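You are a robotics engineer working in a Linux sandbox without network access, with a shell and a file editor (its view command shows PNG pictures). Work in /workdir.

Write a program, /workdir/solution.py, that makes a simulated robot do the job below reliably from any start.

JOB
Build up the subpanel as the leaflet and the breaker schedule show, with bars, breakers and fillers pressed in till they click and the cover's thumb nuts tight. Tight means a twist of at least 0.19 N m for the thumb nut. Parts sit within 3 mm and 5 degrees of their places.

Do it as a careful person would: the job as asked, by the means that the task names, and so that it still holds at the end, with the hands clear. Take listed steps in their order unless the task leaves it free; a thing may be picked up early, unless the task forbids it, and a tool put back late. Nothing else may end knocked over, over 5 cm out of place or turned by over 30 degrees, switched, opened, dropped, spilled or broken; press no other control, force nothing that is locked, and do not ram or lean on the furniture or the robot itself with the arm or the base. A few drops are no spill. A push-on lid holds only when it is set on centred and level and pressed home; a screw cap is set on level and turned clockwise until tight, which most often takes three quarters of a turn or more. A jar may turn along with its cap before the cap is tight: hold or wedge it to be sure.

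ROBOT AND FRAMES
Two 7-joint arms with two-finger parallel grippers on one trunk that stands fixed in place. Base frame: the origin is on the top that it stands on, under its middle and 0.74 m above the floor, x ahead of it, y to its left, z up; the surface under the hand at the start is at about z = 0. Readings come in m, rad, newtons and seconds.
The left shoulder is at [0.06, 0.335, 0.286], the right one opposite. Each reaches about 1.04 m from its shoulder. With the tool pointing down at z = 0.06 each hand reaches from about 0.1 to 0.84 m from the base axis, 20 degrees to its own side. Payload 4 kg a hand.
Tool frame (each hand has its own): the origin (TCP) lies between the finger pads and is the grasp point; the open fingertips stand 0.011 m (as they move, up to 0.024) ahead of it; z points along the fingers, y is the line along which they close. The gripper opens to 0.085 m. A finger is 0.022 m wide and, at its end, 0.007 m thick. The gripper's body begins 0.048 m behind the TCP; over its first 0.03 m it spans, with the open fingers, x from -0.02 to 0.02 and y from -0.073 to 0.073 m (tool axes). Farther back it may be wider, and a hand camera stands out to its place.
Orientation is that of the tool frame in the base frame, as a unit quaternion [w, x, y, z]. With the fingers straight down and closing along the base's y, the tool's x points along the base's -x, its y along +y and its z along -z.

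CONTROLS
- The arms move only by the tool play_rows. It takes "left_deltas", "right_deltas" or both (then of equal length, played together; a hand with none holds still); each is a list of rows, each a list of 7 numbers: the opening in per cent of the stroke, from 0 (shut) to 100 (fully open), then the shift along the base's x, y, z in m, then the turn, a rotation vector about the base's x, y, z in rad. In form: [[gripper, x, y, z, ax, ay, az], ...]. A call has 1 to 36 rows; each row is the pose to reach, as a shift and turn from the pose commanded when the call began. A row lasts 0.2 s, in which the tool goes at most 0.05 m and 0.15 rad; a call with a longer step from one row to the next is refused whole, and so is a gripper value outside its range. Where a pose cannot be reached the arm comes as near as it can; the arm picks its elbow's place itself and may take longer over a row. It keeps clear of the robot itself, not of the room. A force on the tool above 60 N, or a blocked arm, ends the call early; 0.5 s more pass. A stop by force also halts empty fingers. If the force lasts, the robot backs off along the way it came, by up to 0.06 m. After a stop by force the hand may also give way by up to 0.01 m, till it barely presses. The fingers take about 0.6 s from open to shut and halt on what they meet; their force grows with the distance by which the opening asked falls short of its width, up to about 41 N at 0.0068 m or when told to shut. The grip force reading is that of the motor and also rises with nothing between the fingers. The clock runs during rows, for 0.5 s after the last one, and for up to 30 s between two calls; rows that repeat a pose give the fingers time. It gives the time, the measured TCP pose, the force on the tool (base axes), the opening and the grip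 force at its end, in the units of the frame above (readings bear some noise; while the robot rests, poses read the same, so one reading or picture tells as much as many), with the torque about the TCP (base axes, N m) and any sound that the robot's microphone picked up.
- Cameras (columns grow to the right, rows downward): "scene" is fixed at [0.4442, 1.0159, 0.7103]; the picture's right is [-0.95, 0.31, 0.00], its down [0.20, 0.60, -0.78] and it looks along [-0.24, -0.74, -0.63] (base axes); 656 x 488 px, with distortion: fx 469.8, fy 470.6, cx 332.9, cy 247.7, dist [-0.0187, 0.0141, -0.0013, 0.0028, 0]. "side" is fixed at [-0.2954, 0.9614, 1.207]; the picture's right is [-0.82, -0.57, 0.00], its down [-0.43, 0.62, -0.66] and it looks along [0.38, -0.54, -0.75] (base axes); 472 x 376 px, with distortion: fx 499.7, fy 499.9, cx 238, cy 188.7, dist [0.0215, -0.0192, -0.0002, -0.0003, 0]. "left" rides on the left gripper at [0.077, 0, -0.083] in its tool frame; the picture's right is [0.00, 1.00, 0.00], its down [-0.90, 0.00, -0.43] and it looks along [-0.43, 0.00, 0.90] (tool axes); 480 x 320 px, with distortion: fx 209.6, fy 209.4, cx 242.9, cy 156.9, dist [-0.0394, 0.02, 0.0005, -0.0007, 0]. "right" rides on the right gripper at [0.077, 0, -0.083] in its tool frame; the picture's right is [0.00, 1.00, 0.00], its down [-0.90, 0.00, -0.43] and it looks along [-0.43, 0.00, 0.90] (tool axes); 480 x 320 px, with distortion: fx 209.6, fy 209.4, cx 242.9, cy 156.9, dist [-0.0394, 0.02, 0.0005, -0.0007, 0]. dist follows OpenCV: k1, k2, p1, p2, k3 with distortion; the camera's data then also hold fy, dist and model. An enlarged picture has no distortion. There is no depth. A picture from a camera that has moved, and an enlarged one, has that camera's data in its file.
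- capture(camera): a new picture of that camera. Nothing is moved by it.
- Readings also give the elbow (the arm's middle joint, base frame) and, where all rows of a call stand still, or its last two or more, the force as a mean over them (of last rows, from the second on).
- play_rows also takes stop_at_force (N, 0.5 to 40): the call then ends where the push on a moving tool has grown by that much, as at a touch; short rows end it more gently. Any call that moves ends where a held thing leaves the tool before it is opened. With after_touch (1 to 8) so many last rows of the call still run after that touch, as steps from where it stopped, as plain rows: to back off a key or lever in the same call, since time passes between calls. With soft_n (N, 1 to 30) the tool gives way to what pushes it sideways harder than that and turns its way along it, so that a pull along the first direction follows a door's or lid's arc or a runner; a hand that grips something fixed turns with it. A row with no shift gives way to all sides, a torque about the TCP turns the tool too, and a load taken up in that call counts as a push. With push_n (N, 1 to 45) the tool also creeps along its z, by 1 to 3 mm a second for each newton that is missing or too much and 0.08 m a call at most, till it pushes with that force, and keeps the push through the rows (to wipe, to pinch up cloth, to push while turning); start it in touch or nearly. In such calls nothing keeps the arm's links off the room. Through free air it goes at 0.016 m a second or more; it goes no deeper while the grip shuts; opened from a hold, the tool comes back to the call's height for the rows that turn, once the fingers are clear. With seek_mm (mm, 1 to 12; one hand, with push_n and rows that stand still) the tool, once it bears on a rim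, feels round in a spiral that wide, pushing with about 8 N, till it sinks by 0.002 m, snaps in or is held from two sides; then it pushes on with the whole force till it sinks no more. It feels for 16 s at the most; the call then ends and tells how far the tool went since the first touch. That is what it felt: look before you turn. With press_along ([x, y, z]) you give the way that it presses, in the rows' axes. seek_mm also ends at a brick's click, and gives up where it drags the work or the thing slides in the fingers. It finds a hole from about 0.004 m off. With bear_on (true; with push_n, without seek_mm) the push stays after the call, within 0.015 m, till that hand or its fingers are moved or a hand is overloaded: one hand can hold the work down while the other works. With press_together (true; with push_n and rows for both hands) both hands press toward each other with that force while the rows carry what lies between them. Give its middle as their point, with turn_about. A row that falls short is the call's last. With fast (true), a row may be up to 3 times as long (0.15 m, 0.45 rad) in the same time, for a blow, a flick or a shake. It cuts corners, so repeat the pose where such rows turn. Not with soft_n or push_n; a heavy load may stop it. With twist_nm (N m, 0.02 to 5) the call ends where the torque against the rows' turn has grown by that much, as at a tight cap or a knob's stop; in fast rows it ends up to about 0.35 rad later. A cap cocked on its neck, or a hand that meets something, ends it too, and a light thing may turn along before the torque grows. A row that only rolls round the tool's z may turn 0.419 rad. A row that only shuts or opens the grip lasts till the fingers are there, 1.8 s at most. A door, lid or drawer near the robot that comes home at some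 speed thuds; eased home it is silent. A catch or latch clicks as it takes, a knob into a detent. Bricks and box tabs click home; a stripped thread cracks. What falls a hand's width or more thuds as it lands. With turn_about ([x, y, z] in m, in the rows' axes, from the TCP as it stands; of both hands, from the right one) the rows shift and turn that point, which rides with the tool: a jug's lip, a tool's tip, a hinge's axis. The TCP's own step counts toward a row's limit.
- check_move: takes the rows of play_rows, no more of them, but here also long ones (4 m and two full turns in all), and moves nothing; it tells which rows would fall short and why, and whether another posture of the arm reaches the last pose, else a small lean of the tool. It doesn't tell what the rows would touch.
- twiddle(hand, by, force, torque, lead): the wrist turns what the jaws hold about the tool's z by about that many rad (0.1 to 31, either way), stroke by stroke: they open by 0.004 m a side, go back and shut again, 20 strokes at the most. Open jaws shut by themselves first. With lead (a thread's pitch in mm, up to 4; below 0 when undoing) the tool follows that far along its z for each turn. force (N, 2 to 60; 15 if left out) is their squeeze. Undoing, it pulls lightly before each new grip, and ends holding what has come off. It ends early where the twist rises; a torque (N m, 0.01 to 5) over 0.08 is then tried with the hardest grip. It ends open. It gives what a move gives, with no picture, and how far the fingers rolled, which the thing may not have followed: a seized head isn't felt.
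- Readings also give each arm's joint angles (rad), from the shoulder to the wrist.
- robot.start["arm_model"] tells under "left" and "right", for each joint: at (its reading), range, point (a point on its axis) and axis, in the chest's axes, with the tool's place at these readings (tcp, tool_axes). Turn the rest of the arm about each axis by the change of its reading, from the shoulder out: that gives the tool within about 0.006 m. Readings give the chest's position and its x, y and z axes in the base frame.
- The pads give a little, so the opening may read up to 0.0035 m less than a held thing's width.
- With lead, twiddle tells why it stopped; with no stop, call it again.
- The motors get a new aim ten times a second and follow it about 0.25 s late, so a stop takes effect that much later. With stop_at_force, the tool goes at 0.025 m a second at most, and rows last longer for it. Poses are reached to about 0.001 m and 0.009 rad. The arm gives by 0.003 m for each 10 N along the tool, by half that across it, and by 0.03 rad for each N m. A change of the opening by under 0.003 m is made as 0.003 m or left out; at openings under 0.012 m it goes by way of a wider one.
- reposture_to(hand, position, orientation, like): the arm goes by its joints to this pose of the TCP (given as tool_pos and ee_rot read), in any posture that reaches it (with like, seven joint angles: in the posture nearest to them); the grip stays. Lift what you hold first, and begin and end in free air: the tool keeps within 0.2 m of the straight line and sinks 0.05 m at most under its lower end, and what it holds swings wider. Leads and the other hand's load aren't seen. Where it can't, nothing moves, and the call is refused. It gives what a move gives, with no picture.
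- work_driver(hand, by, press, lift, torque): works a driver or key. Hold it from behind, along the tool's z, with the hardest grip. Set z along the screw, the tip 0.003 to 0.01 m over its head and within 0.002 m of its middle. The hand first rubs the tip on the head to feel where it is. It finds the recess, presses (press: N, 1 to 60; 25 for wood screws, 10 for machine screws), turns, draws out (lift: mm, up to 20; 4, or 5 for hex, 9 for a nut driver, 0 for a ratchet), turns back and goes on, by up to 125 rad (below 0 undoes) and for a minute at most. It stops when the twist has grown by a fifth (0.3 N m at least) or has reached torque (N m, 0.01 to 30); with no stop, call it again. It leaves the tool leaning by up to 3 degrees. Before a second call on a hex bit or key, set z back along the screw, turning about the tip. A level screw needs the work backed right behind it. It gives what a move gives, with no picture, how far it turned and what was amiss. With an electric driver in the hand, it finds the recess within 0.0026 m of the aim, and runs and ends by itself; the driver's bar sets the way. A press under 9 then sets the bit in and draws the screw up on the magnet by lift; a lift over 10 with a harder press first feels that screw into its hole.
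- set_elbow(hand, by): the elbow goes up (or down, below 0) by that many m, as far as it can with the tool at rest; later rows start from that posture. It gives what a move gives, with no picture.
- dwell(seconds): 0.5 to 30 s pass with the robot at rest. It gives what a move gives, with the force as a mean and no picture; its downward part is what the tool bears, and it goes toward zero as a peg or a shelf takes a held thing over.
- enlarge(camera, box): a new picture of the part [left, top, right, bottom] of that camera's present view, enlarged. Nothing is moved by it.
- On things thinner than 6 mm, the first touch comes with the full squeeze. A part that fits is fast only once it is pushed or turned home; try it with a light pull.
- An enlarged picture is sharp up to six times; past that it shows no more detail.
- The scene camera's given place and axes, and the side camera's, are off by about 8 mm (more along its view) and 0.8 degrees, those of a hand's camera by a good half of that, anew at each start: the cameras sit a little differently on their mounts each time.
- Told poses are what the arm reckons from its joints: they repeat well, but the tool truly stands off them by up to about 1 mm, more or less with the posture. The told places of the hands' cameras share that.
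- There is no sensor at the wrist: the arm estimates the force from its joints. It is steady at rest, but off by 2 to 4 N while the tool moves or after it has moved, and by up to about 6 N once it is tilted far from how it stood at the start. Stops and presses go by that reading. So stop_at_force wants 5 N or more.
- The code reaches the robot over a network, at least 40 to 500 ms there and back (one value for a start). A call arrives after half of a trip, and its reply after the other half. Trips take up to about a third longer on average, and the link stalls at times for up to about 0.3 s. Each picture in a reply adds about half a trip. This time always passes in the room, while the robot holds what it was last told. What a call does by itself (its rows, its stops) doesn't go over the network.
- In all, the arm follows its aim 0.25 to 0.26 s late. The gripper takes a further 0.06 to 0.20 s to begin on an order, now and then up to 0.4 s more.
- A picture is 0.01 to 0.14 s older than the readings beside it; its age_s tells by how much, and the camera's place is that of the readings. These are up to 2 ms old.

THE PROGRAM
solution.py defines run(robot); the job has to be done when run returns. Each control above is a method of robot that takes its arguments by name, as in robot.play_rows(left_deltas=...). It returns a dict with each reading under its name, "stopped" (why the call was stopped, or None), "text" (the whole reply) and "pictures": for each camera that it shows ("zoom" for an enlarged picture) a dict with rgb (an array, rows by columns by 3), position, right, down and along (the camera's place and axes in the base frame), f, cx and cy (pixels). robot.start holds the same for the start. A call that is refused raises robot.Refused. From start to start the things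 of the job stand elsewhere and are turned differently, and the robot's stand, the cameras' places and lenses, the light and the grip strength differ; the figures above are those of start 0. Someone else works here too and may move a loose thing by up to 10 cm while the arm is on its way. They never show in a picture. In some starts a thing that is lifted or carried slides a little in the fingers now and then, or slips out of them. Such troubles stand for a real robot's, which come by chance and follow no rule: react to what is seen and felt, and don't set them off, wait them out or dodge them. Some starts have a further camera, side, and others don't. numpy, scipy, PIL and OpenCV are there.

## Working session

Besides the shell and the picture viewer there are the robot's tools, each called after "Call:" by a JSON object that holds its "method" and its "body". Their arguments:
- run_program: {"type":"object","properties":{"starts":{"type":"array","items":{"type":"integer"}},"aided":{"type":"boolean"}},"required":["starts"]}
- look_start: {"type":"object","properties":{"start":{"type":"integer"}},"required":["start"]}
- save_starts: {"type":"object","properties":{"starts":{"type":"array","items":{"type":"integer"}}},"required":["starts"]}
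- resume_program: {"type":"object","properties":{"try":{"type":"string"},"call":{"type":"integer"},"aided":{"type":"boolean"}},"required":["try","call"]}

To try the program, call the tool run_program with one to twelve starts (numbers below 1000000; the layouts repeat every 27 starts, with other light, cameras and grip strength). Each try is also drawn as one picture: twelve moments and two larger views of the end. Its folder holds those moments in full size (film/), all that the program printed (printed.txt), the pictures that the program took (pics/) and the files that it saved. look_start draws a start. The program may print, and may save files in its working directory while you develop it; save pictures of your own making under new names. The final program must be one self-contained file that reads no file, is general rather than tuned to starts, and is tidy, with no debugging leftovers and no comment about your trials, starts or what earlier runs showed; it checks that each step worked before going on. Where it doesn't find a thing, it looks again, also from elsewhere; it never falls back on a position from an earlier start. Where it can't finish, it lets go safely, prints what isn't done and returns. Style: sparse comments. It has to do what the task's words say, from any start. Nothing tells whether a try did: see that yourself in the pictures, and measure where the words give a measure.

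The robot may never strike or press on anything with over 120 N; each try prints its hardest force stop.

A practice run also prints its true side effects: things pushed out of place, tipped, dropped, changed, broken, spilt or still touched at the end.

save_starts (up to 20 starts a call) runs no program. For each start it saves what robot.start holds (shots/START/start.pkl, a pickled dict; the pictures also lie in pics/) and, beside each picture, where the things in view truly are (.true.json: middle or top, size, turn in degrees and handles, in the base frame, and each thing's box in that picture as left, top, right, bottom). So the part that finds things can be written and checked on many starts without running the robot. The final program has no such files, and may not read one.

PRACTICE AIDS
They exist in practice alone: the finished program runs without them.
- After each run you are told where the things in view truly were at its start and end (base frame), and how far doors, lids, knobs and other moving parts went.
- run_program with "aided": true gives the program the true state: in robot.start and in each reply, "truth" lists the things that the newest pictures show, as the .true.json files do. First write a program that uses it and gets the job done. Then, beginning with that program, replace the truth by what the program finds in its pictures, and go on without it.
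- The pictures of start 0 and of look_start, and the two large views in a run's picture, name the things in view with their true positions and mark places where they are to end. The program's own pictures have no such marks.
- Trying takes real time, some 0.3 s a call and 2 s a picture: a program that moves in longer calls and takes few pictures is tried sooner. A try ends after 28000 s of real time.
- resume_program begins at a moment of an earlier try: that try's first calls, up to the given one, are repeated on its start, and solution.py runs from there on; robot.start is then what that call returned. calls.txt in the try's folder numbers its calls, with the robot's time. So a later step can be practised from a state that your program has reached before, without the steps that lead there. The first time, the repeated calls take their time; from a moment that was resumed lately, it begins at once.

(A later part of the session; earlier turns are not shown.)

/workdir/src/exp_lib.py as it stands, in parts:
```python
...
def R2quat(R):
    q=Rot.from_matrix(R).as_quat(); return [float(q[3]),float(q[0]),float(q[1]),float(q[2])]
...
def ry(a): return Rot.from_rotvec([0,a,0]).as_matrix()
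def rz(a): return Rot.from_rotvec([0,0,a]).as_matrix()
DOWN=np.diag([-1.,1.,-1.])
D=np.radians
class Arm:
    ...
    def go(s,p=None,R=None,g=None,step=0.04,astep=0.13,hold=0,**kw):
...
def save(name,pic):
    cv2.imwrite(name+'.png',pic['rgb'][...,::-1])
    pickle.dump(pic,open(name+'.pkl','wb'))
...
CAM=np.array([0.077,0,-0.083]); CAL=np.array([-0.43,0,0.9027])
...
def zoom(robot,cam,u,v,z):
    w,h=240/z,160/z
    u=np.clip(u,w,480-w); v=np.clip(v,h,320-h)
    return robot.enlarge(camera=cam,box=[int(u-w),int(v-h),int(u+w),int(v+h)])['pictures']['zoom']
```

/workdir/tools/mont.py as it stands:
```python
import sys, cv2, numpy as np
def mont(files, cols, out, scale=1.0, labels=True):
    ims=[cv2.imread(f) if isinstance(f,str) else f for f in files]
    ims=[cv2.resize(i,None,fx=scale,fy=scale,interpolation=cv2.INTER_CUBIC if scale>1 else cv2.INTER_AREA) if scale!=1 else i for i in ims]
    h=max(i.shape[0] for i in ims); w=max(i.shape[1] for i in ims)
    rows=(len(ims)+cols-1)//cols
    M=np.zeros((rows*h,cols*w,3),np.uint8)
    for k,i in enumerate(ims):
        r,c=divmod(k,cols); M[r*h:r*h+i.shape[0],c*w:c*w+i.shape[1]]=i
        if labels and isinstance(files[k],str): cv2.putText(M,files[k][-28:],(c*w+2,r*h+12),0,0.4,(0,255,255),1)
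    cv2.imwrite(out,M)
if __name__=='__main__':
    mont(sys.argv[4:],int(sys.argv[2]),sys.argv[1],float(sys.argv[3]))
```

View /workdir/v/a.png

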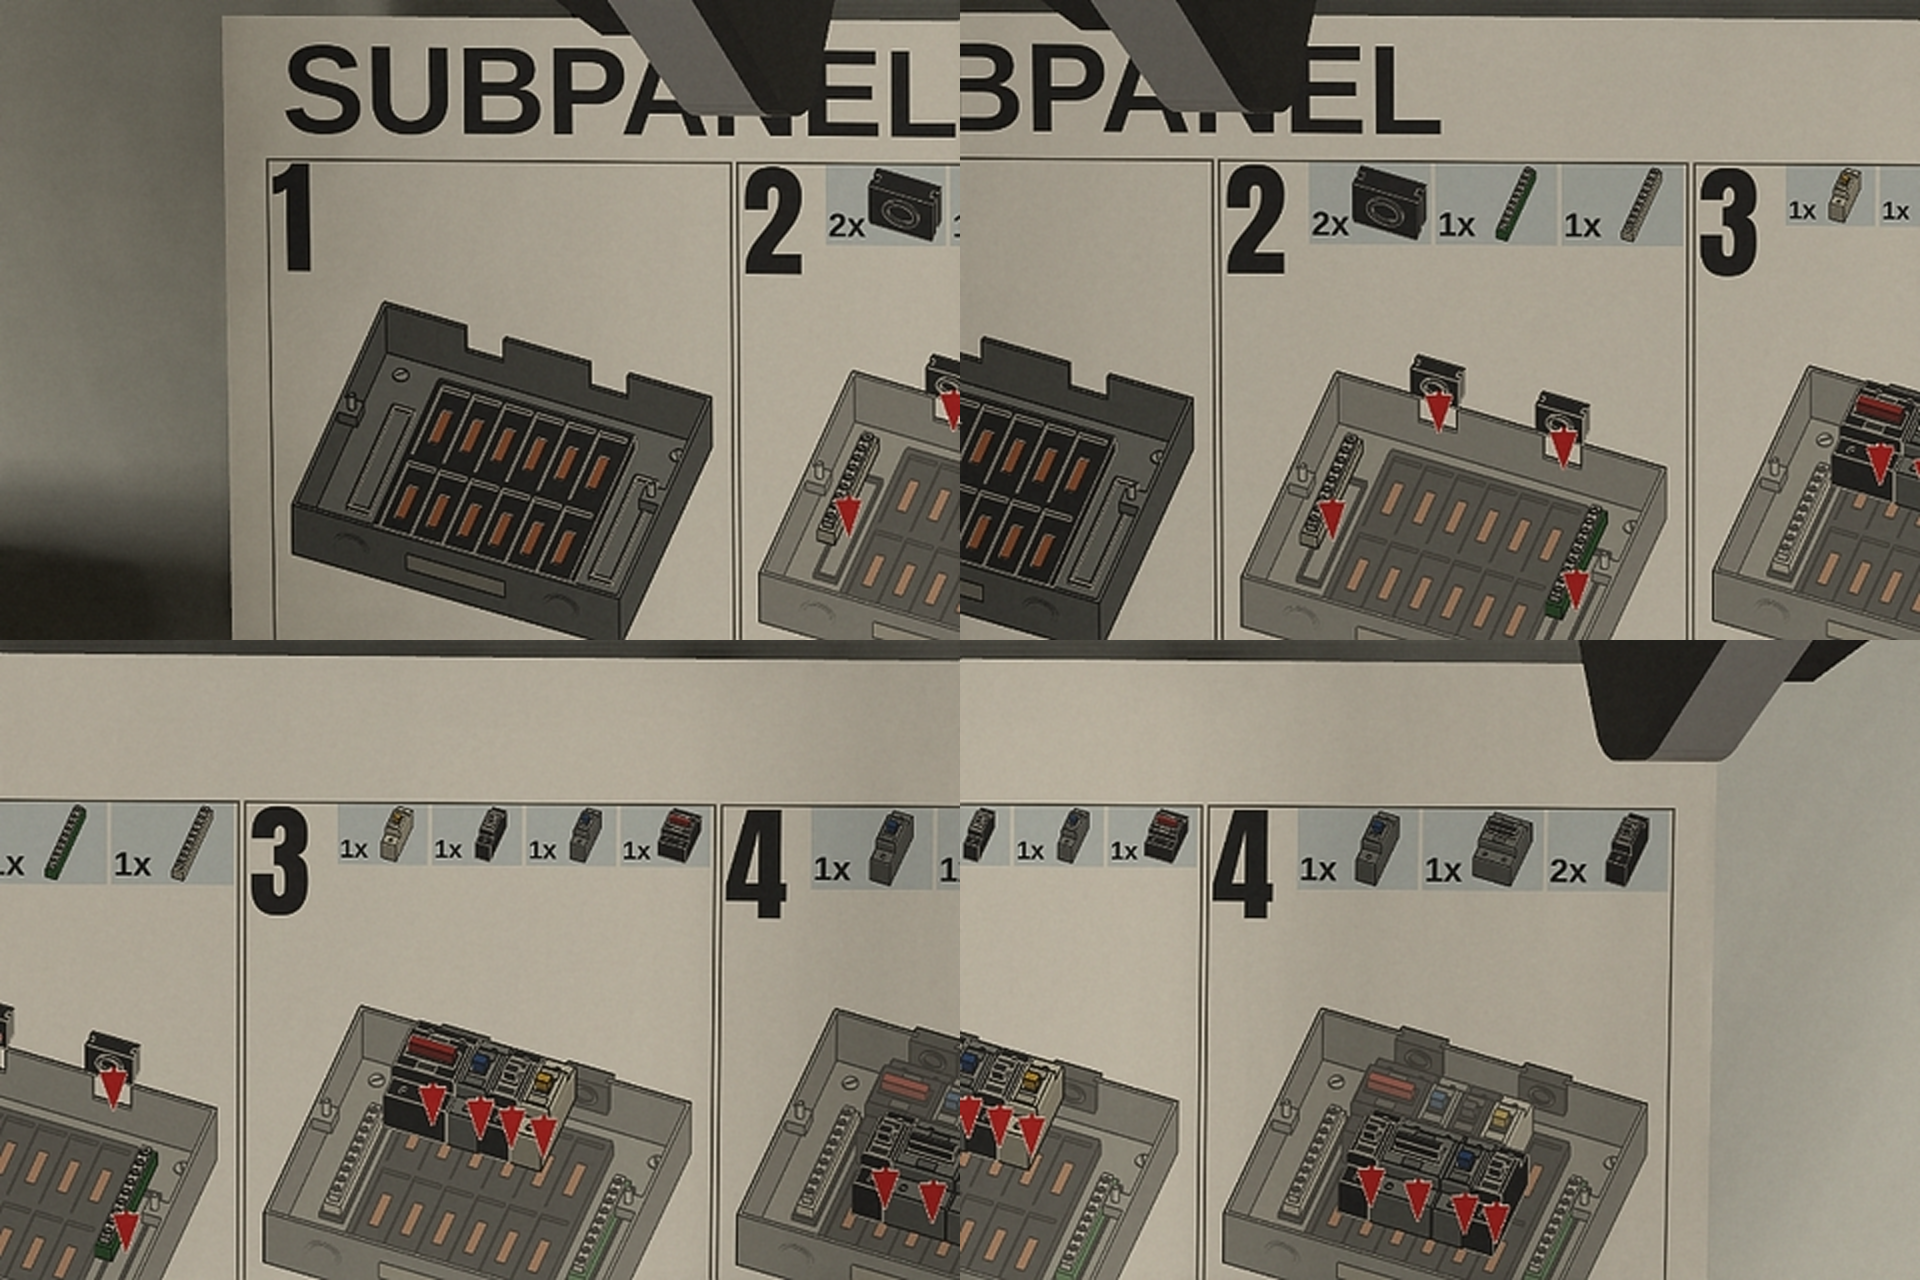

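View /workdir/v/b.png

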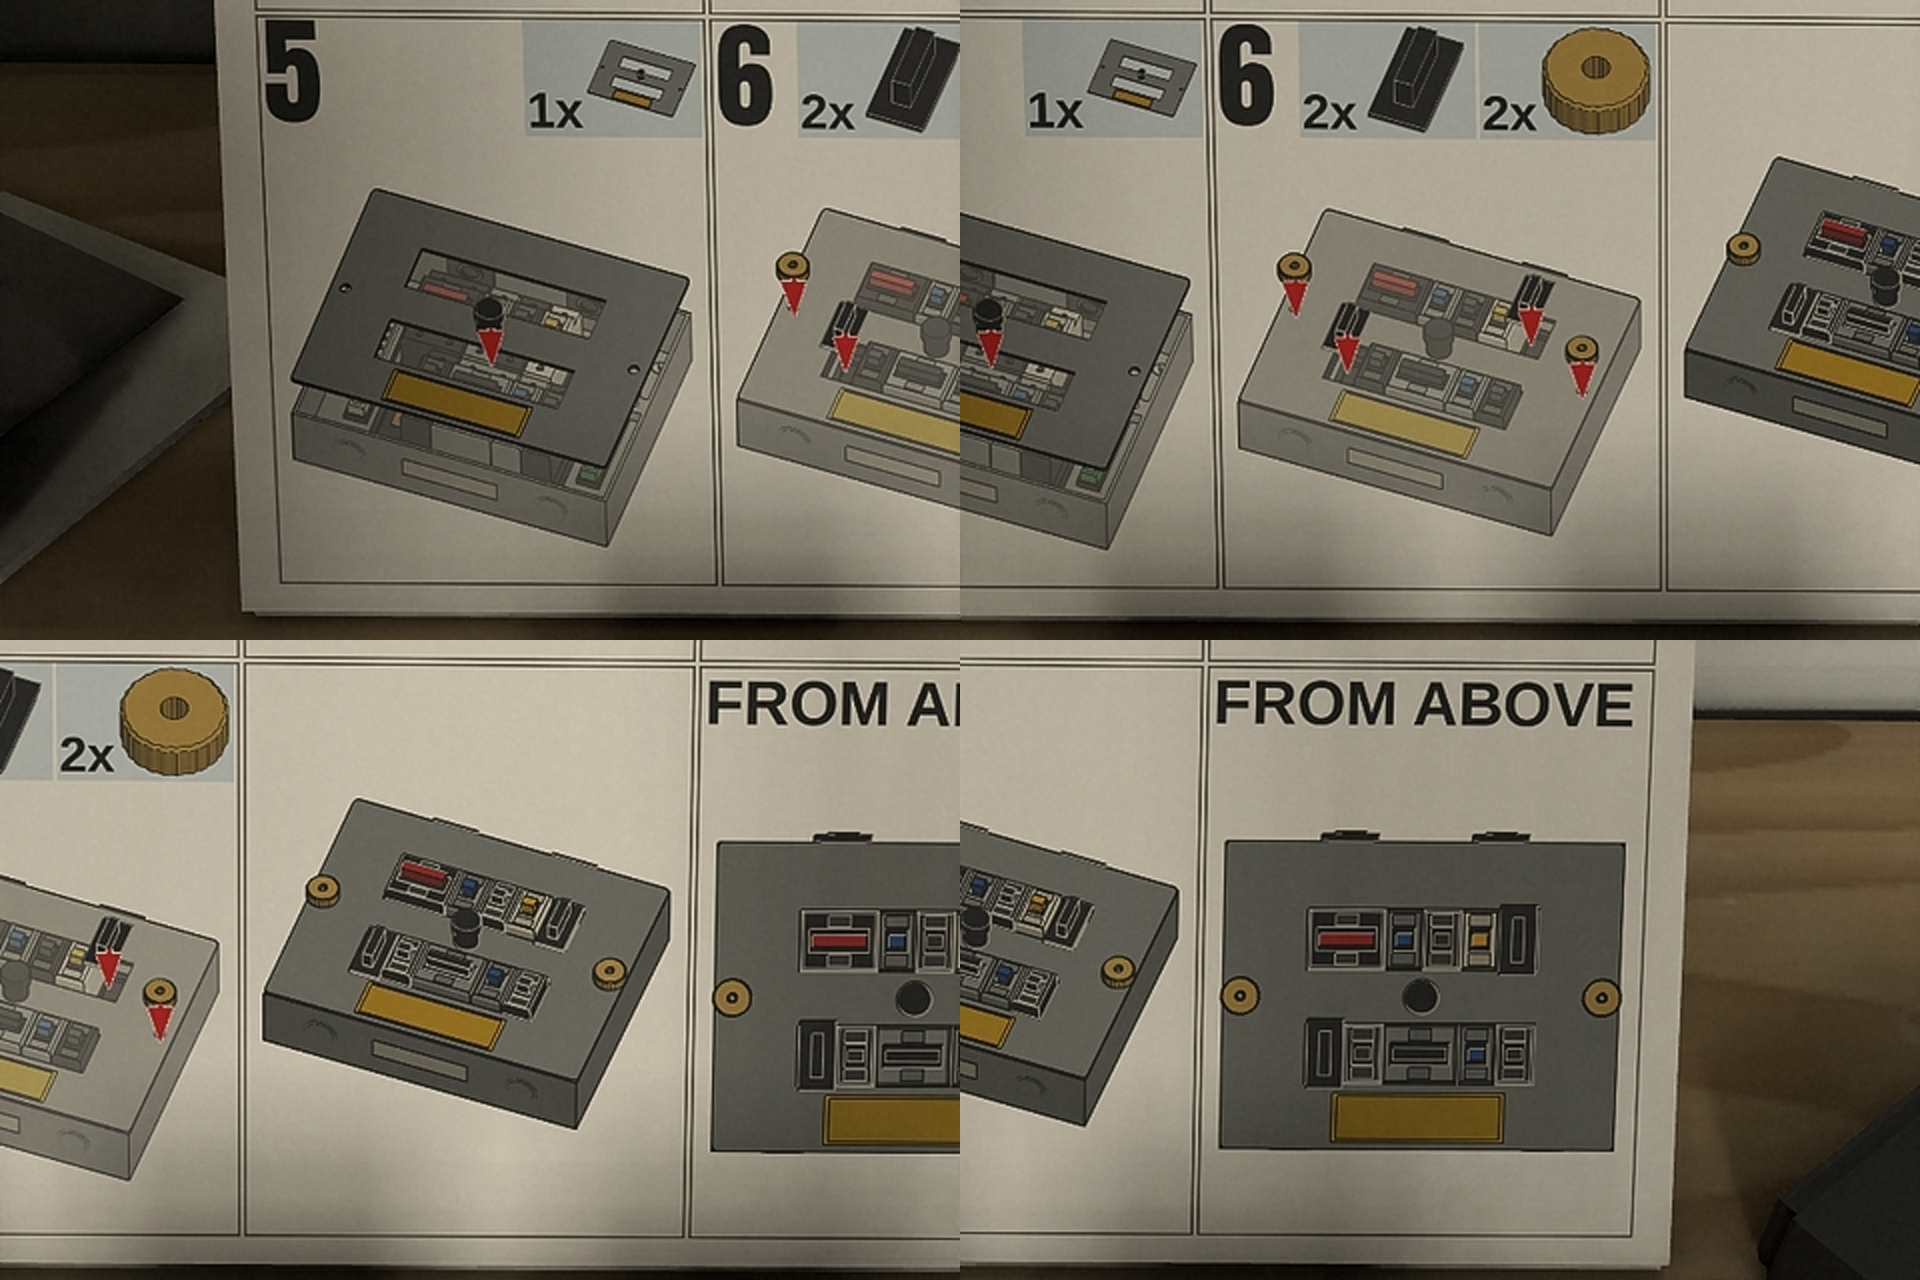

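View /workdir/v/c.png

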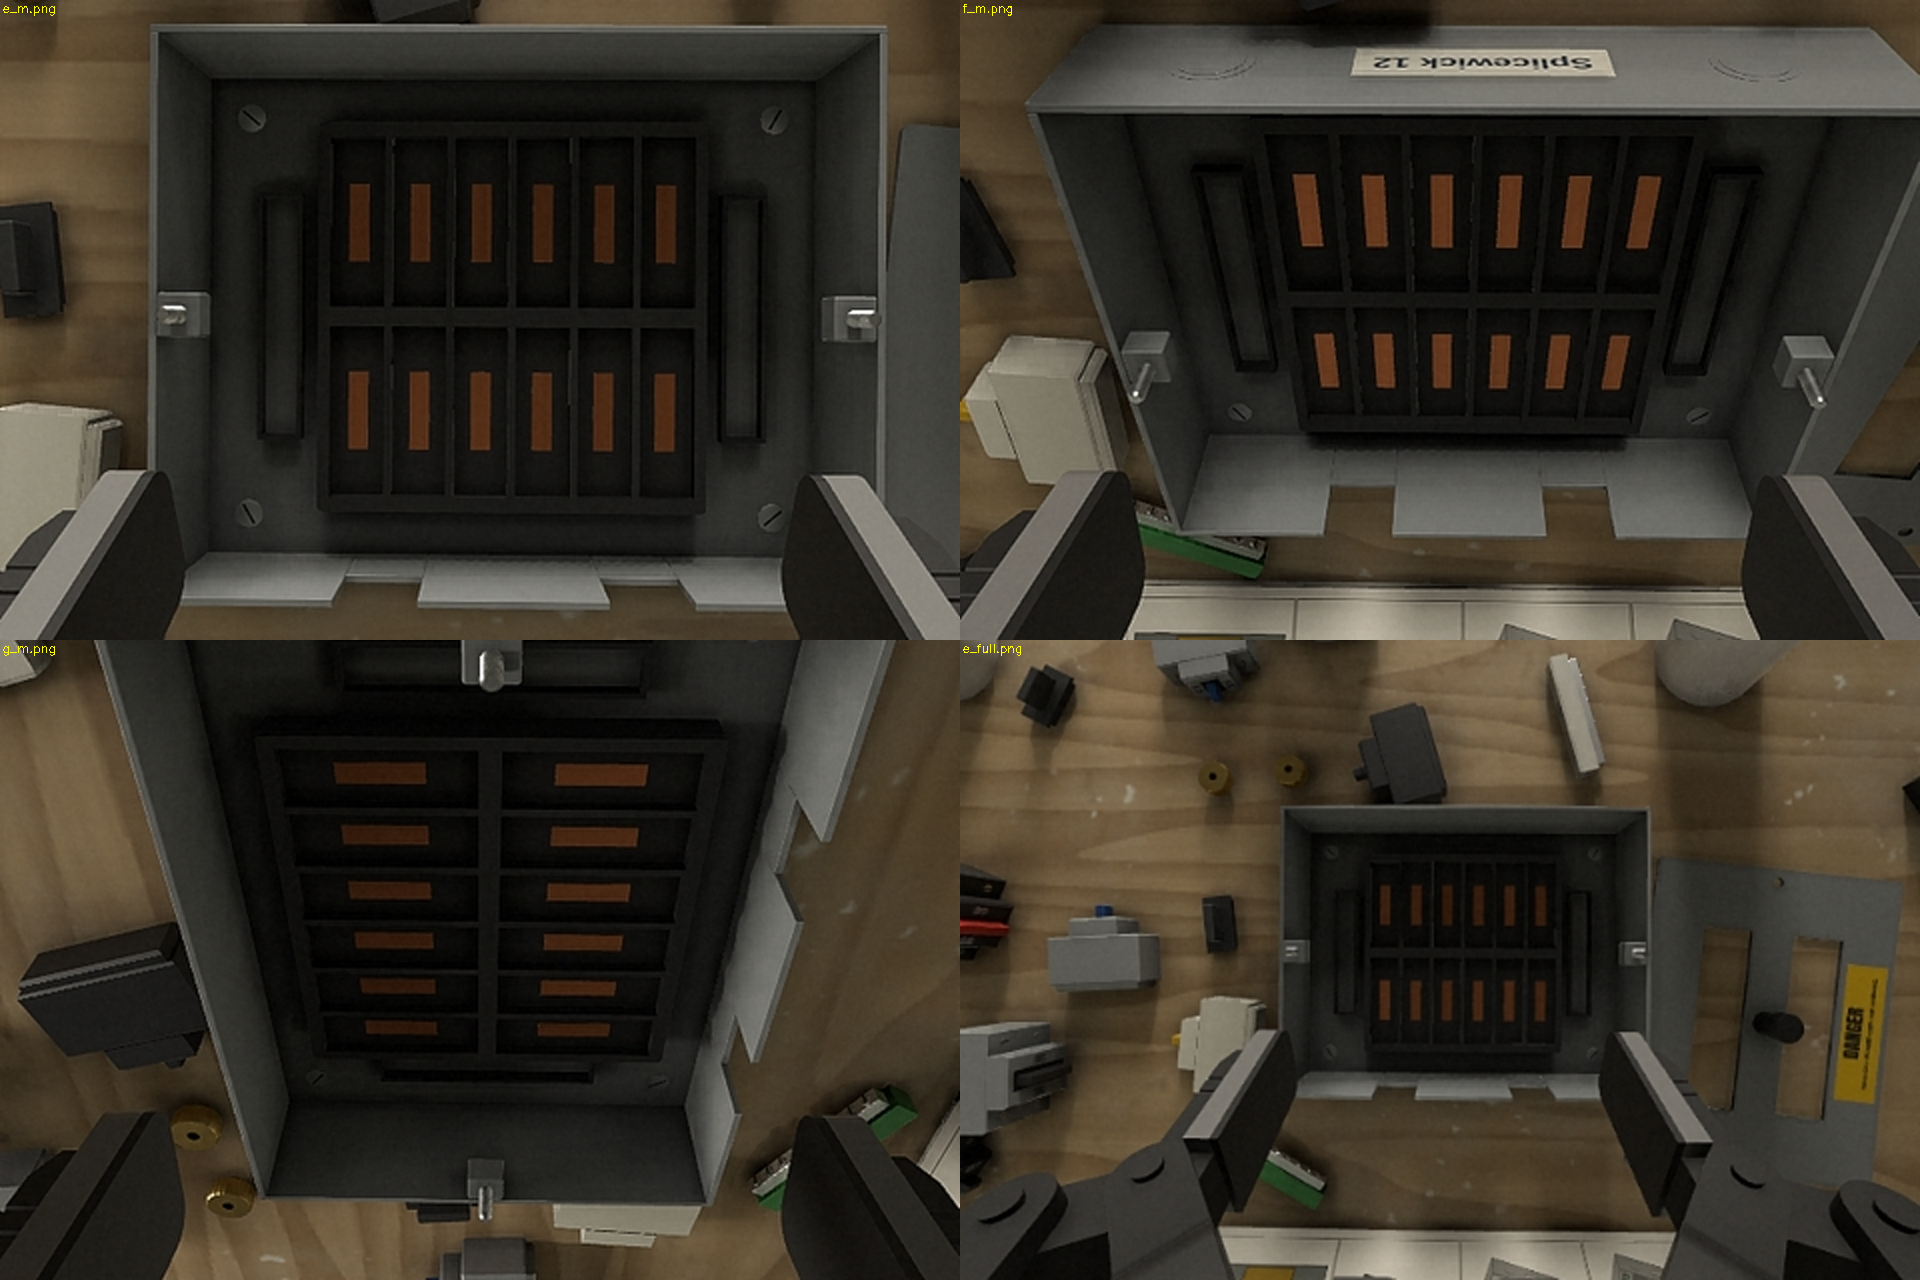

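```bash
cd /workdir; cat > src/kin0.py <<'E'
class Kin:
    def __init__(s,start,h):
        m=start['arm_model'][h]
        C=np.array(start['chest axes'],float).T; c=np.array(start['chest position'],float)
        s.at=np.array(m['at']); s.lim=np.array(m['range'])
        s.pt=np.array(m['point'])@C.T+c; s.ax=np.array(m['axis'])@C.T
        s.ax/=np.linalg.norm(s.ax,axis=1)[:,None]
        s.tcp=C@np.array(m['tcp'])+c
        U,_,V=np.linalg.svd(C@np.array(m['tool_axes']).T); s.Rt=U@V
    def fk(s,q):
        R=np.eye(3); t=np.zeros(3); P=[];A=[]
        for i in range(7):
            P.append(R@s.pt[i]+t); A.append(R@s.ax[i])
            Ri=cv2.Rodrigues(s.ax[i]*(q[i]-s.at[i]))[0]
            t=t+R@(s.pt[i]-Ri@s.pt[i]); R=R@Ri
        return R@s.tcp+t,R@s.Rt,np.array(P),np.array(A)
    def ik(s,p,R,q,n=60):
        q=np.array(q,float)
        for k in range(n):
            t,Rt,P,A=s.fk(q)
            e=np.r_[p-t,0.3*cv2.Rodrigues(R@Rt.T)[0].ravel()]
            if np.linalg.norm(e)<1e-4: return q
            J=np.r_[np.cross(A,t-P).T,0.3*A.T]
            dq=J.T@np.linalg.solve(J@J.T+1e-4*np.eye(6),e)
            dq*=min(1,0.4/np.abs(dq).max())
            q=np.clip(q+dq,s.lim[:,0]+0.03,s.lim[:,1]-0.03)
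        return None
E
cat > /tmp/t.py <<'E'
exec(open('/workdir/src/exp_lib.py').read()+open('/workdir/src/kin0.py').read())
np.set_printoptions(precision=4,suppress=True,linewidth=150)
for st in (0,3):
  d=pickle.load(open(f'/workdir/shots/{st}/start.pkl','rb'))
  for h in('left','right'):
    k=Kin(d,h); t,R,P,A=k.fk(np.zeros(7)); print(h,t,'\n',R,'\n',np.c_[P,A])
k=Kin(pickle.load(open(f'/workdir/shots/0/start.pkl','rb')),'left')
print(k.fk([0.37, 0.119, -0.586, 1.813, 0.585, 0.984, 1.929])[:2])
E
python3 /tmp/t.py
cat > src/e1.py <<'E'
def view(robot,A,name,target,dist,az,el,z=5):
    # camera looks toward azimuth az, down by el
    R=rz(D(az))@ry(D(25.5-(90-el)))@DOWN
    p=np.array(target)-R@(CAM+dist*CAL)
    up=A.p.copy(); 
    rv=Rot.from_matrix(R@A.R.T).as_rotvec()
    c=robot.check_move(**{A.h+'_deltas':[[100,*map(float,p-A.p),*map(float,rv)]]})
    print(name,c['text'][:300].replace('\n',' | '))
    if 'short' in c['text'] and 'no row' not in c['text'].lower() and 'none' not in c['text'].lower(): return
    A.go(p,R)
    print('  err',np.round(A.mp-p,4),A.q)
    save(name,zoom(robot,A.h,243,157,z))
def run(robot):
    L=Arm(robot,'left'); Rr=Arm(robot,'right')
    L.go([0.35,0.35,0.35])
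    B=[0.397,-0.086,0.012]
    view(robot,Rr,'w0',B,0.28,0,90,6)
    view(robot,Rr,'w1',B,0.30,0,45,6)
    view(robot,Rr,'w2',B,0.30,45,45,6)
    view(robot,Rr,'w3',B,0.33,90,35,6)
    B=[0.317,-0.181,0.012]
    view(robot,Rr,'g0',B,0.28,0,90,6)
    view(robot,Rr,'g1',B,0.33,0,45,6)
    B=[0.291,-0.302,0.025]
    view(robot,Rr,'r0',B,0.28,0,90,6)
    view(robot,Rr,'r1',B,0.33,-60,45,6)
    print(robot.check_move(right_deltas=[[100,0.5,0,0,0,0,0]]))
E
cat src/exp_lib.py src/kin0.py src/e1.py > solution.py
```

```text
left [0.0601 0.3285 1.3306] 
 [[-1.      0.0001  0.    ]
 [-0.0001 -1.     -0.    ]
 [ 0.     -0.      1.    ]] 
 [[ 0.0601  0.3299  0.1577  0.      0.     -1.    ]
 [ 0.0601  0.3353  0.286  -0.0001  1.      0.    ]
 [ 0.06    0.3417  0.4964  0.0001  0.      1.    ]
 [ 0.0601  0.3353  0.7068 -0.0001  1.      0.0001]
 [ 0.0601  0.3289  0.9152  0.0001  0.      1.    ]
 [ 0.0601  0.3287  1.0211 -0.      1.      0.    ]
 [ 0.0601  0.3285  1.1886  0.     -0.      1.    ]]
right [ 0.06   -0.3288  1.3307] 
 [[-1.     -0.0001 -0.0001]
 [ 0.0001 -1.      0.    ]
 [-0.0001  0.      1.    ]] 
 [[ 0.0601 -0.3301  0.1577  0.      0.      1.    ]
 [ 0.0601 -0.3355  0.286  -0.      1.      0.    ]
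 [ 0.06   -0.3419  0.4964 -0.     -0.     -1.    ]
 [ 0.0601 -0.3356  0.7069  0.0001  1.     -0.    ]
 [ 0.0602 -0.3291  0.9152  0.     -0.     -1.    ]
 [ 0.0601 -0.3289  1.0212  0.0001  1.     -0.0001]
 [ 0.0601 -0.3288  1.1887  0.0001 -0.     -1.    ]]
left [0.0601 0.3287 1.3305] 
 [[-1.     -0.0002  0.    ]
 [ 0.0002 -1.     -0.    ]
 [ 0.     -0.      1.    ]] 
 [[ 0.0601  0.33    0.1576  0.      0.     -1.    ]
 [ 0.0601  0.3354  0.2859  0.0001  1.      0.    ]
 [ 0.0601  0.3417  0.4963  0.      0.      1.    ]
 [ 0.0601  0.3353  0.7066  0.0001  1.      0.    ]
 [ 0.06    0.329   0.9151  0.     -0.0001  1.    ]
 [ 0.06    0.3289  1.021   0.0002  1.     -0.    ]
 [ 0.0601  0.3287  1.1885  0.     -0.      1.    ]]
right [ 0.06   -0.3286  1.3305] 
 [[-1.     -0.     -0.0001]
 [ 0.     -1.     -0.    ]
 [-0.0001 -0.      1.    ]] 
 [[ 0.0601 -0.33    0.1576  0.      0.      1.    ]
 [ 0.0601 -0.3354  0.2859 -0.0001  1.      0.    ]
 [ 0.06   -0.3417  0.4963  0.0001 -0.     -1.    ]
 [ 0.0601 -0.3354  0.7067 -0.0001  1.      0.    ]
 [ 0.0601 -0.3291  0.9151  0.0001  0.     -1.    ]
 [ 0.0601 -0.3288  1.021  -0.      1.      0.0001]
 [ 0.0601 -0.3286  1.1884  0.0001  0.     -1.    ]]
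(array([0.42  , 0.0694, 0.3308]), array([[-0.868 ,  0.0003,  0.4966],
       [-0.0006,  1.    , -0.0017],
       [-0.4966, -0.0018, -0.868 ]]))
```

Call:
{"method": "run_program", "body": {"starts": [0]}}

```text
start 0: the program ran to its end; ended at 28 s after 24 calls; force stops 0; side effects: none; picture: runs/005_start0/film.png
truly, at the start (base frame, m): cable entry middle [0.186, 0.512, 0.017], turned 34.0 degrees; cable entry middle [0.36, 0.561, 0.017], turned -59.0 degrees; subpanel cover middle [0.378, 0.378, 0.016], turned 174.0 degrees; double breaker middle [0.291, -0.302, 0.025], turned -112.0 degrees; single breaker middle [0.317, -0.181, 0.012], turned 3.0 degrees; single breaker middle [0.163, 0.063, 0.012], turned 106.0 degrees; single breaker middle [0.397, -0.086, 0.012], turned 85.0 degrees; single breaker middle [0.5, -0.319, 0.012], turned -124.0 degrees; double breaker middle [0.421, -0.249, 0.025], turned -90.0 degrees; single breaker middle [0.072, -0.096, 0.012], turned -169.0 degrees; single breaker middle [0.554, -0.161, 0.012], turned 35.0 degrees; neutral bar middle [0.119, 0.215, 0.007], turned 105.0 degrees; ground bar middle [0.501, -0.04, 0.007], turned 150.0 degrees; filler plate middle [0.101, -0.238, 0.012], turned 63.0 degrees; thumb nut middle [0.168, -0.025, 0.008], turned -75.0 degrees; filler plate middle [0.297, -0.087, 0.012], turned 96.0 degrees
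truly, at the end (base frame, m): cable entry middle [0.186, 0.512, 0.017], turned 34.0 degrees; cable entry middle [0.36, 0.561, 0.017], turned -59.0 degrees; subpanel cover middle [0.378, 0.378, 0.016], turned 174.0 degrees; double breaker middle [0.291, -0.302, 0.025], turned -112.0 degrees; single breaker middle [0.317, -0.181, 0.012], turned 3.0 degrees; single breaker middle [0.163, 0.063, 0.012], turned 106.0 degrees; single breaker middle [0.397, -0.086, 0.012], turned 85.0 degrees; single breaker middle [0.5, -0.319, 0.012], turned -124.0 degrees; double breaker middle [0.421, -0.249, 0.025], turned -90.0 degrees; single breaker middle [0.072, -0.096, 0.012], turned -169.0 degrees; single breaker middle [0.554, -0.161, 0.012], turned 35.0 degrees; neutral bar middle [0.119, 0.215, 0.007], turned 105.0 degrees; ground bar middle [0.501, -0.04, 0.007], turned 150.0 degrees; filler plate middle [0.101, -0.238, 0.012], turned 63.0 degrees; thumb nut middle [0.168, -0.025, 0.008], turned -75.0 degrees; filler plate middle [0.297, -0.087, 0.012], turned 96.0 degrees
w0 every row is in reach
  err [ 0.0001  0.0001 -0.0006] [ 0.129  0.819 -0.637  1.285  0.176  1.522  2.419]
w1 every row is in reach
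  err [ 0.0001  0.0001 -0.0001] [ 0.733  0.185 -0.422  2.26   0.651  0.668  1.487]
w2 every row is in reach
  err [0.0003 0.0002 0.    ] [-0.808  0.215 -1.401  2.41   0.363  0.379  3.06 ]
w3 right hand would fall short: row 1 (row 1: joint 6, 7 at its end (1 is at the shoulder); short by 0.01 m and 0.07 rad; another posture of the arm reaches the last pose)
g0 every row is in reach
  err [-0.     -0.0001  0.0005] [-0.222  0.679 -0.894  1.707  0.253  1.363  2.389]
g1 every row is in reach
  err [-0.0002  0.0004 -0.    ] [-0.147 -0.55  -0.956  2.489 -0.281  0.754  2.531]
r0 every row is in reach
  err [-0.0003  0.     -0.0006] [-0.337  0.447 -0.553  1.866  0.134  1.333  2.861]
r1 every row is in reach
  err [-0.0005  0.0002 -0.0004] [ 0.417  0.096 -0.738  2.224  0.379  1.086  0.717]
{'stopped': None, 'text': 'every row is in reach', 'every row is in reach': '', 'pictures': {}}
```

```bash
cd /workdir/runs/005_start0; python3 ../../tools/mont.py ../../v/a.png 3 1.35 w0.png w1.png w2.png g0.png g1.png r0.png r1.png
```

```text
(no output)
```

View /workdir/v/a.png

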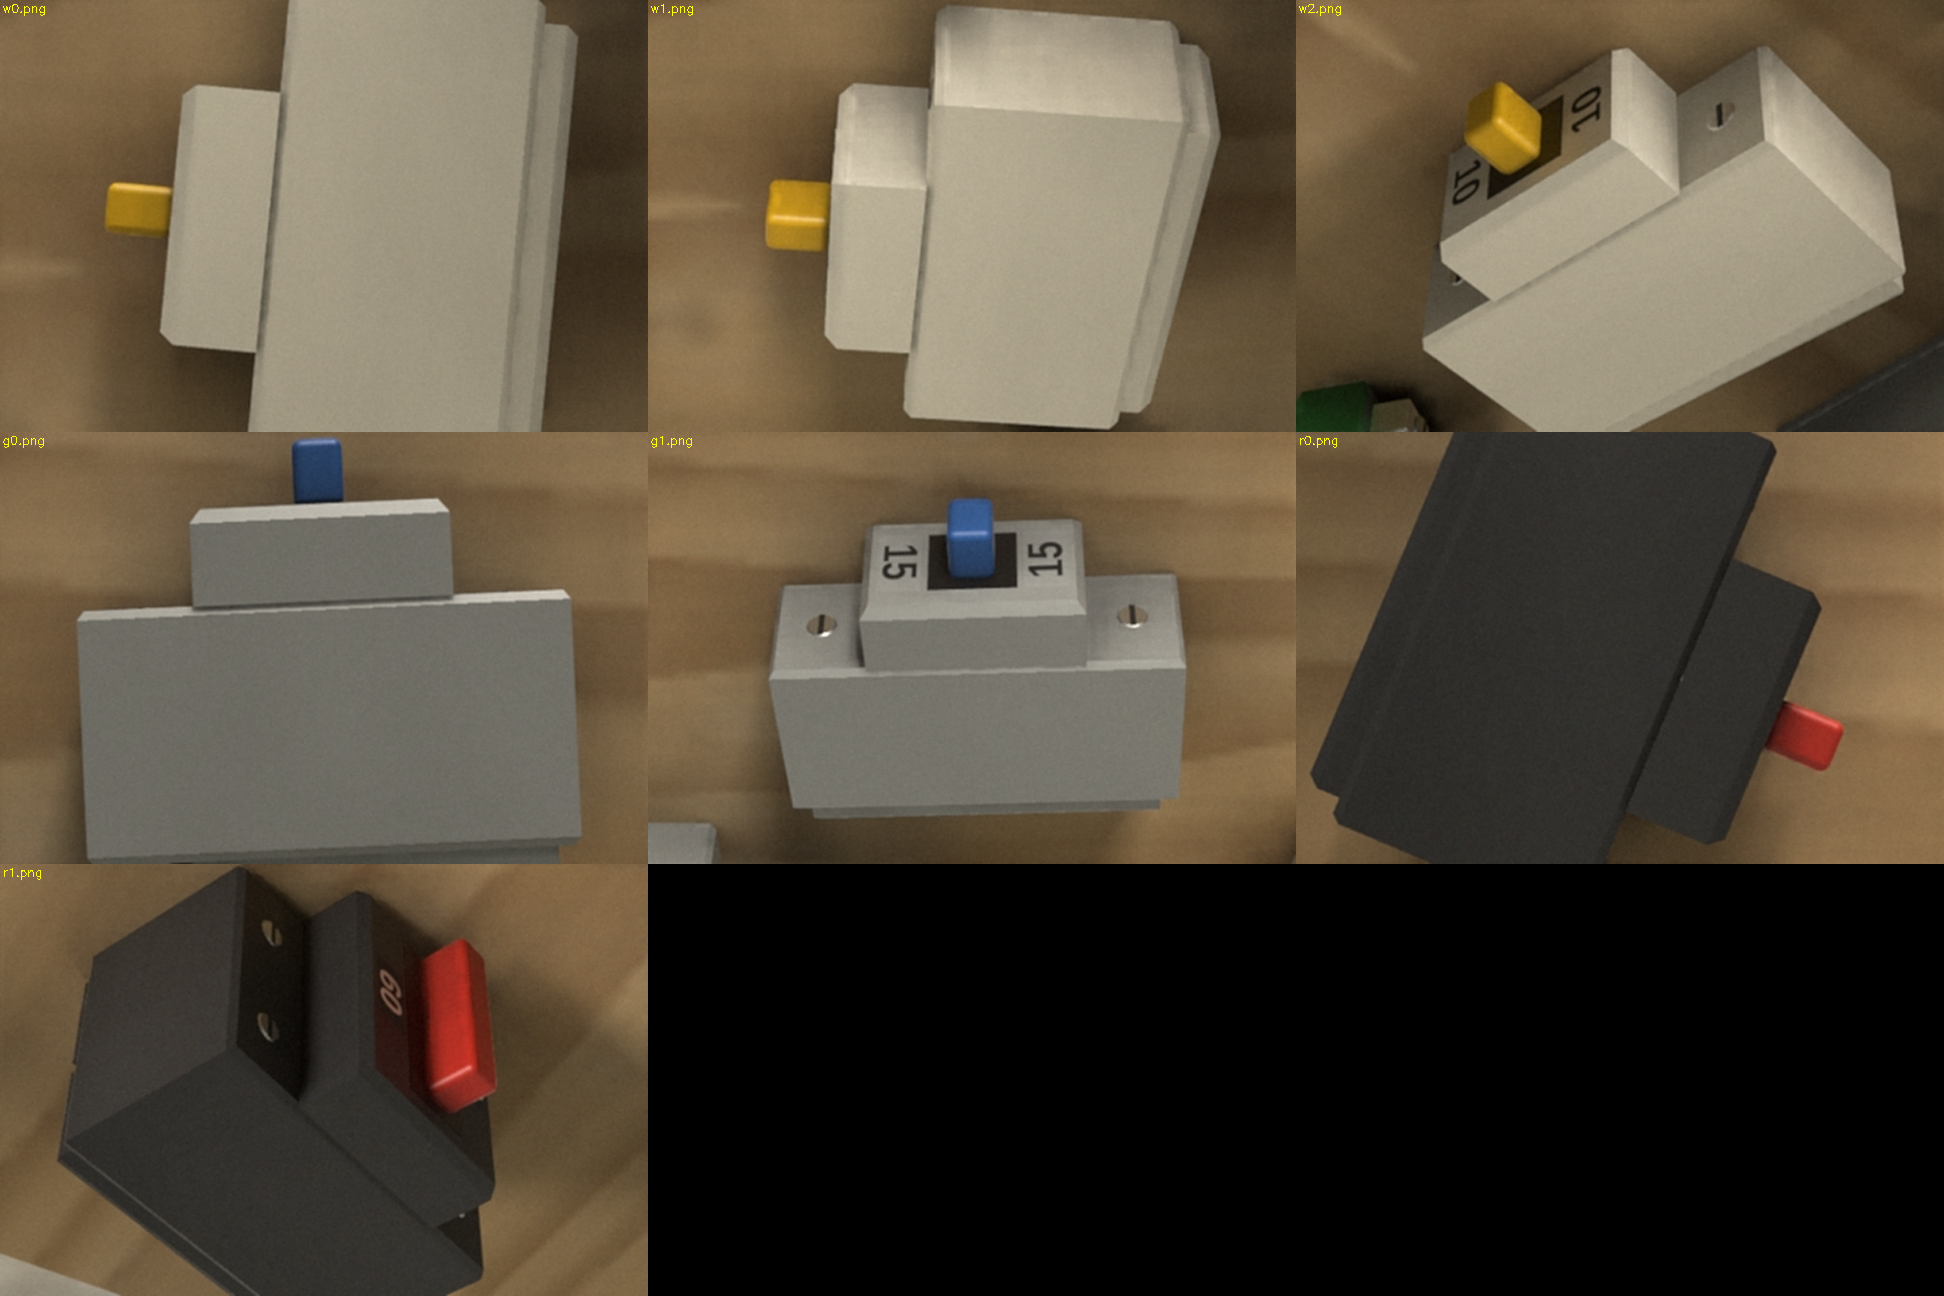

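```bash
cd /workdir; cat > src/e1.py <<'E'
rng=np.random.default_rng(0)
def view(robot,A,name,target,dist,az,el,zs=(5,)):
    R=rz(D(az))@ry(D(25.5-(90-el)))@DOWN
    p=np.array(target)-R@(CAM+dist*CAL)
    wr=p-R[:,2]*0.31
    if wr[0]>0.6 or p[0]>0.54 or np.hypot(wr[0],wr[1])<0.15 and wr[0]<0.1: print(name,'skip'); return
    rv=Rot.from_matrix(R@A.R.T).as_rotvec()
    c=robot.check_move(**{A.h+'_deltas':[[100,*map(float,p-A.p),*map(float,rv)]]})
    if 'every row' in c['text']:
        A.go(p,R)
    else:
        best=None
        for k in range(12):
            q=A.K.ik(p,R,A.q0+rng.normal(0,0.5,7)*(k>0)+np.r_[0,0,0,0,0,0,rng.uniform(-5,0)])
            if q is not None:
                P=A.K.fk(q)[2]
                if P[3][2]>0.45 and (best is None or np.abs(q-A.q0)[:6].sum()<np.abs(best-A.q0)[:6].sum()): best=q
        if best is None: print(name,'no ik'); return
        try:
            A.go(A.p+[0,0,max(0,0.25-A.p[2])])
            t=time.time()
            A.last=robot.reposture_to(hand=A.h,position=[float(x) for x in p],orientation=R2quat(R),like=[float(x) for x in best])
            print(name,'reposture',np.round(best,2),A.q,A.last['stopped'],round(time.time()-t,2),A.last['time_s']); A.p=p; A.R=R
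        except robot.Refused as e:
            print(name,'refused',e); return
    for z in zs:
        pic=zoom(robot,A.h,243,157,z); pic['tool']=(A.mp,A.mR); pic['hand']=A.h; pic['q']=A.q
        save('%s_z%g'%(name,z),pic)
def run(robot):
    L=Arm(robot,'left'); Rr=Arm(robot,'right')
    for A in(L,Rr): A.K=Kin(robot.start,A.h); A.q0=A.q
    L.go([0.35,0.45,0.35])
    V=[(0,90),(-90,90),(0,50),(-60,50),(60,50),(-120,55),(120,55),(180,65)]
    T=dict(white=([0.397,-0.086,0.012],4),dbl=([0.291,-0.302,0.025],3.5),fil=([0.297,-0.087,0.012],6),gb=([0.47,-0.04,0.007],3),nut=([0.168,-0.025,0.008],6))
    for n,(t,z) in T.items():
        for az,el in V: view(robot,Rr,'R%s_%d_%d'%(n,az,el),t,0.3,az,el,(z,))
    for az,el in V: view(robot,Rr,'Rbox_%d_%d'%(az,el),[0.32,0.11,0.03],0.36,az,el,(2,4))
    view(robot,Rr,'park',[0.4,-0.4,0.0],0.45,0,65,())
    for az,el in V: view(robot,L,'Lbox_%d_%d'%(az,el),[0.32,0.11,0.03],0.36,az,el,(2,4))
    T=dict(ent=([0.36,0.561,0.017],6),cov=([0.378,0.378,0.005],1.5),nb=([0.119,0.215,0.007],4))
    for n,(t,z) in T.items():
        for az,el in V: view(robot,L,'L%s_%d_%d'%(n,az,el),t,0.3,az,el,(z,) if n!='cov' else (1.5,5))
E
cat src/exp_lib.py src/kin0.py src/e1.py > solution.py
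```

```text
(no output)
```

Call:
{"method": "run_program", "body": {"starts": [0], "aided": true}}

```text
start 0: the program ran to its end; ended at 445 s after 258 calls; force stops 0; side effects: none; picture: runs/006_start0/film.png
truly, at the start (base frame, m): cable entry middle [0.186, 0.512, 0.017], turned 34.0 degrees; cable entry middle [0.36, 0.561, 0.017], turned -59.0 degrees; subpanel cover middle [0.378, 0.378, 0.016], turned 174.0 degrees; double breaker middle [0.291, -0.302, 0.025], turned -112.0 degrees; single breaker middle [0.317, -0.181, 0.012], turned 3.0 degrees; single breaker middle [0.163, 0.063, 0.012], turned 106.0 degrees; single breaker middle [0.397, -0.086, 0.012], turned 85.0 degrees; single breaker middle [0.5, -0.319, 0.012], turned -124.0 degrees; double breaker middle [0.421, -0.249, 0.025], turned -90.0 degrees; single breaker middle [0.072, -0.096, 0.012], turned -169.0 degrees; single breaker middle [0.554, -0.161, 0.012], turned 35.0 degrees; neutral bar middle [0.119, 0.215, 0.007], turned 105.0 degrees; ground bar middle [0.501, -0.04, 0.007], turned 150.0 degrees; filler plate middle [0.101, -0.238, 0.012], turned 63.0 degrees; thumb nut middle [0.168, -0.025, 0.008], turned -75.0 degrees; filler plate middle [0.297, -0.087, 0.012], turned 96.0 degrees
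truly, at the end (base frame, m): cable entry middle [0.186, 0.512, 0.017], turned 34.0 degrees; cable entry middle [0.36, 0.561, 0.017], turned -59.0 degrees; subpanel cover middle [0.378, 0.378, 0.016], turned 174.0 degrees; double breaker middle [0.291, -0.302, 0.025], turned -112.0 degrees; single breaker middle [0.317, -0.181, 0.012], turned 3.0 degrees; single breaker middle [0.163, 0.063, 0.012], turned 106.0 degrees; single breaker middle [0.397, -0.086, 0.012], turned 85.0 degrees; single breaker middle [0.5, -0.319, 0.012], turned -124.0 degrees; double breaker middle [0.421, -0.249, 0.025], turned -90.0 degrees; single breaker middle [0.072, -0.096, 0.012], turned -169.0 degrees; single breaker middle [0.554, -0.161, 0.012], turned 35.0 degrees; neutral bar middle [0.119, 0.215, 0.007], turned 105.0 degrees; ground bar middle [0.501, -0.04, 0.007], turned 150.0 degrees; filler plate middle [0.101, -0.238, 0.012], turned 63.0 degrees; thumb nut middle [0.168, -0.025, 0.008], turned -75.0 degrees; filler plate middle [0.297, -0.087, 0.012], turned 96.0 degrees
Rdbl_0_50 no ik
Rdbl_60_50 reposture [-0.2  -0.13  0.46  2.42 -0.25  0.89 -1.27] [-0.173 -0.131  0.489  2.423 -0.248  0.885 -1.274] None 1.65 61.0
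Rdbl_-120_55 reposture [-0.06  0.25 -0.61  2.02  0.25  1.08  0.36] [-0.042  0.248 -0.59   2.016  0.25   1.082  0.367] None 1.36 69.2
Rfil_-90_90 reposture [-0.32  0.1  -0.67  2.28 -0.56  0.71  1.65] [-0.243  0.098 -0.588  2.276 -0.569  0.717  1.649] None 3.01 100.8
Rgb_0_90 skip
Rnut_-90_90 reposture [-0.02 -0.13 -0.8   2.46 -0.78  0.59  1.4 ] [-0.031 -0.14  -0.808  2.459 -0.792  0.592  1.41 ] None 2.96 183.1
Rnut_0_50 skip
Rnut_-60_50 skip
Rbox_0_90 reposture [ 0.58  0.86 -0.63  0.83  0.07  1.78  2.08] [ 0.574  0.869 -0.653  0.824  0.096  1.789  2.066] None 2.29 217.0
Lbox_-120_55 reposture [ 0.02  0.18 -0.22  1.86 -0.13  1.16 -1.23] [ 0.049  0.173 -0.194  1.862 -0.133  1.157 -1.23 ] None 1.33 291.0
Lent_-90_90 reposture [-0.51  0.2  -0.35  2.12  0.68  0.87 -1.85] [-0.49   0.194 -0.325  2.128  0.681  0.871 -1.852] None 3.28 324.9
Lcov_-90_90 reposture [-0.03  0.31 -0.48  2.05  0.61  1.11 -2.37] [-0.012  0.304 -0.454  2.047  0.6    1.11  -2.36 ] None 3.41 381.1
Lnb_0_50 refused it found no way there; nothing moved
Lnb_-60_50 no ik
Lnb_60_50 skip
Lnb_-120_55 no ik
Lnb_120_55 reposture [ 0.27  0.16 -0.88  2.23  0.12  0.98 -0.18] [ 0.332  0.147 -0.81   2.225  0.106  0.986 -0.166] None 2.37 441.3
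```

```bash
cd /workdir/runs/006_start0; python3 ../../tools/mont.py ../../v/a.png 4 1 Lent*.png Rfil*.png;  python3 ../../tools/mont.py ../../v/b.png 4 1 Rgb*.png Lnb*.png Rnut*.png
```

```text
(no output)
```

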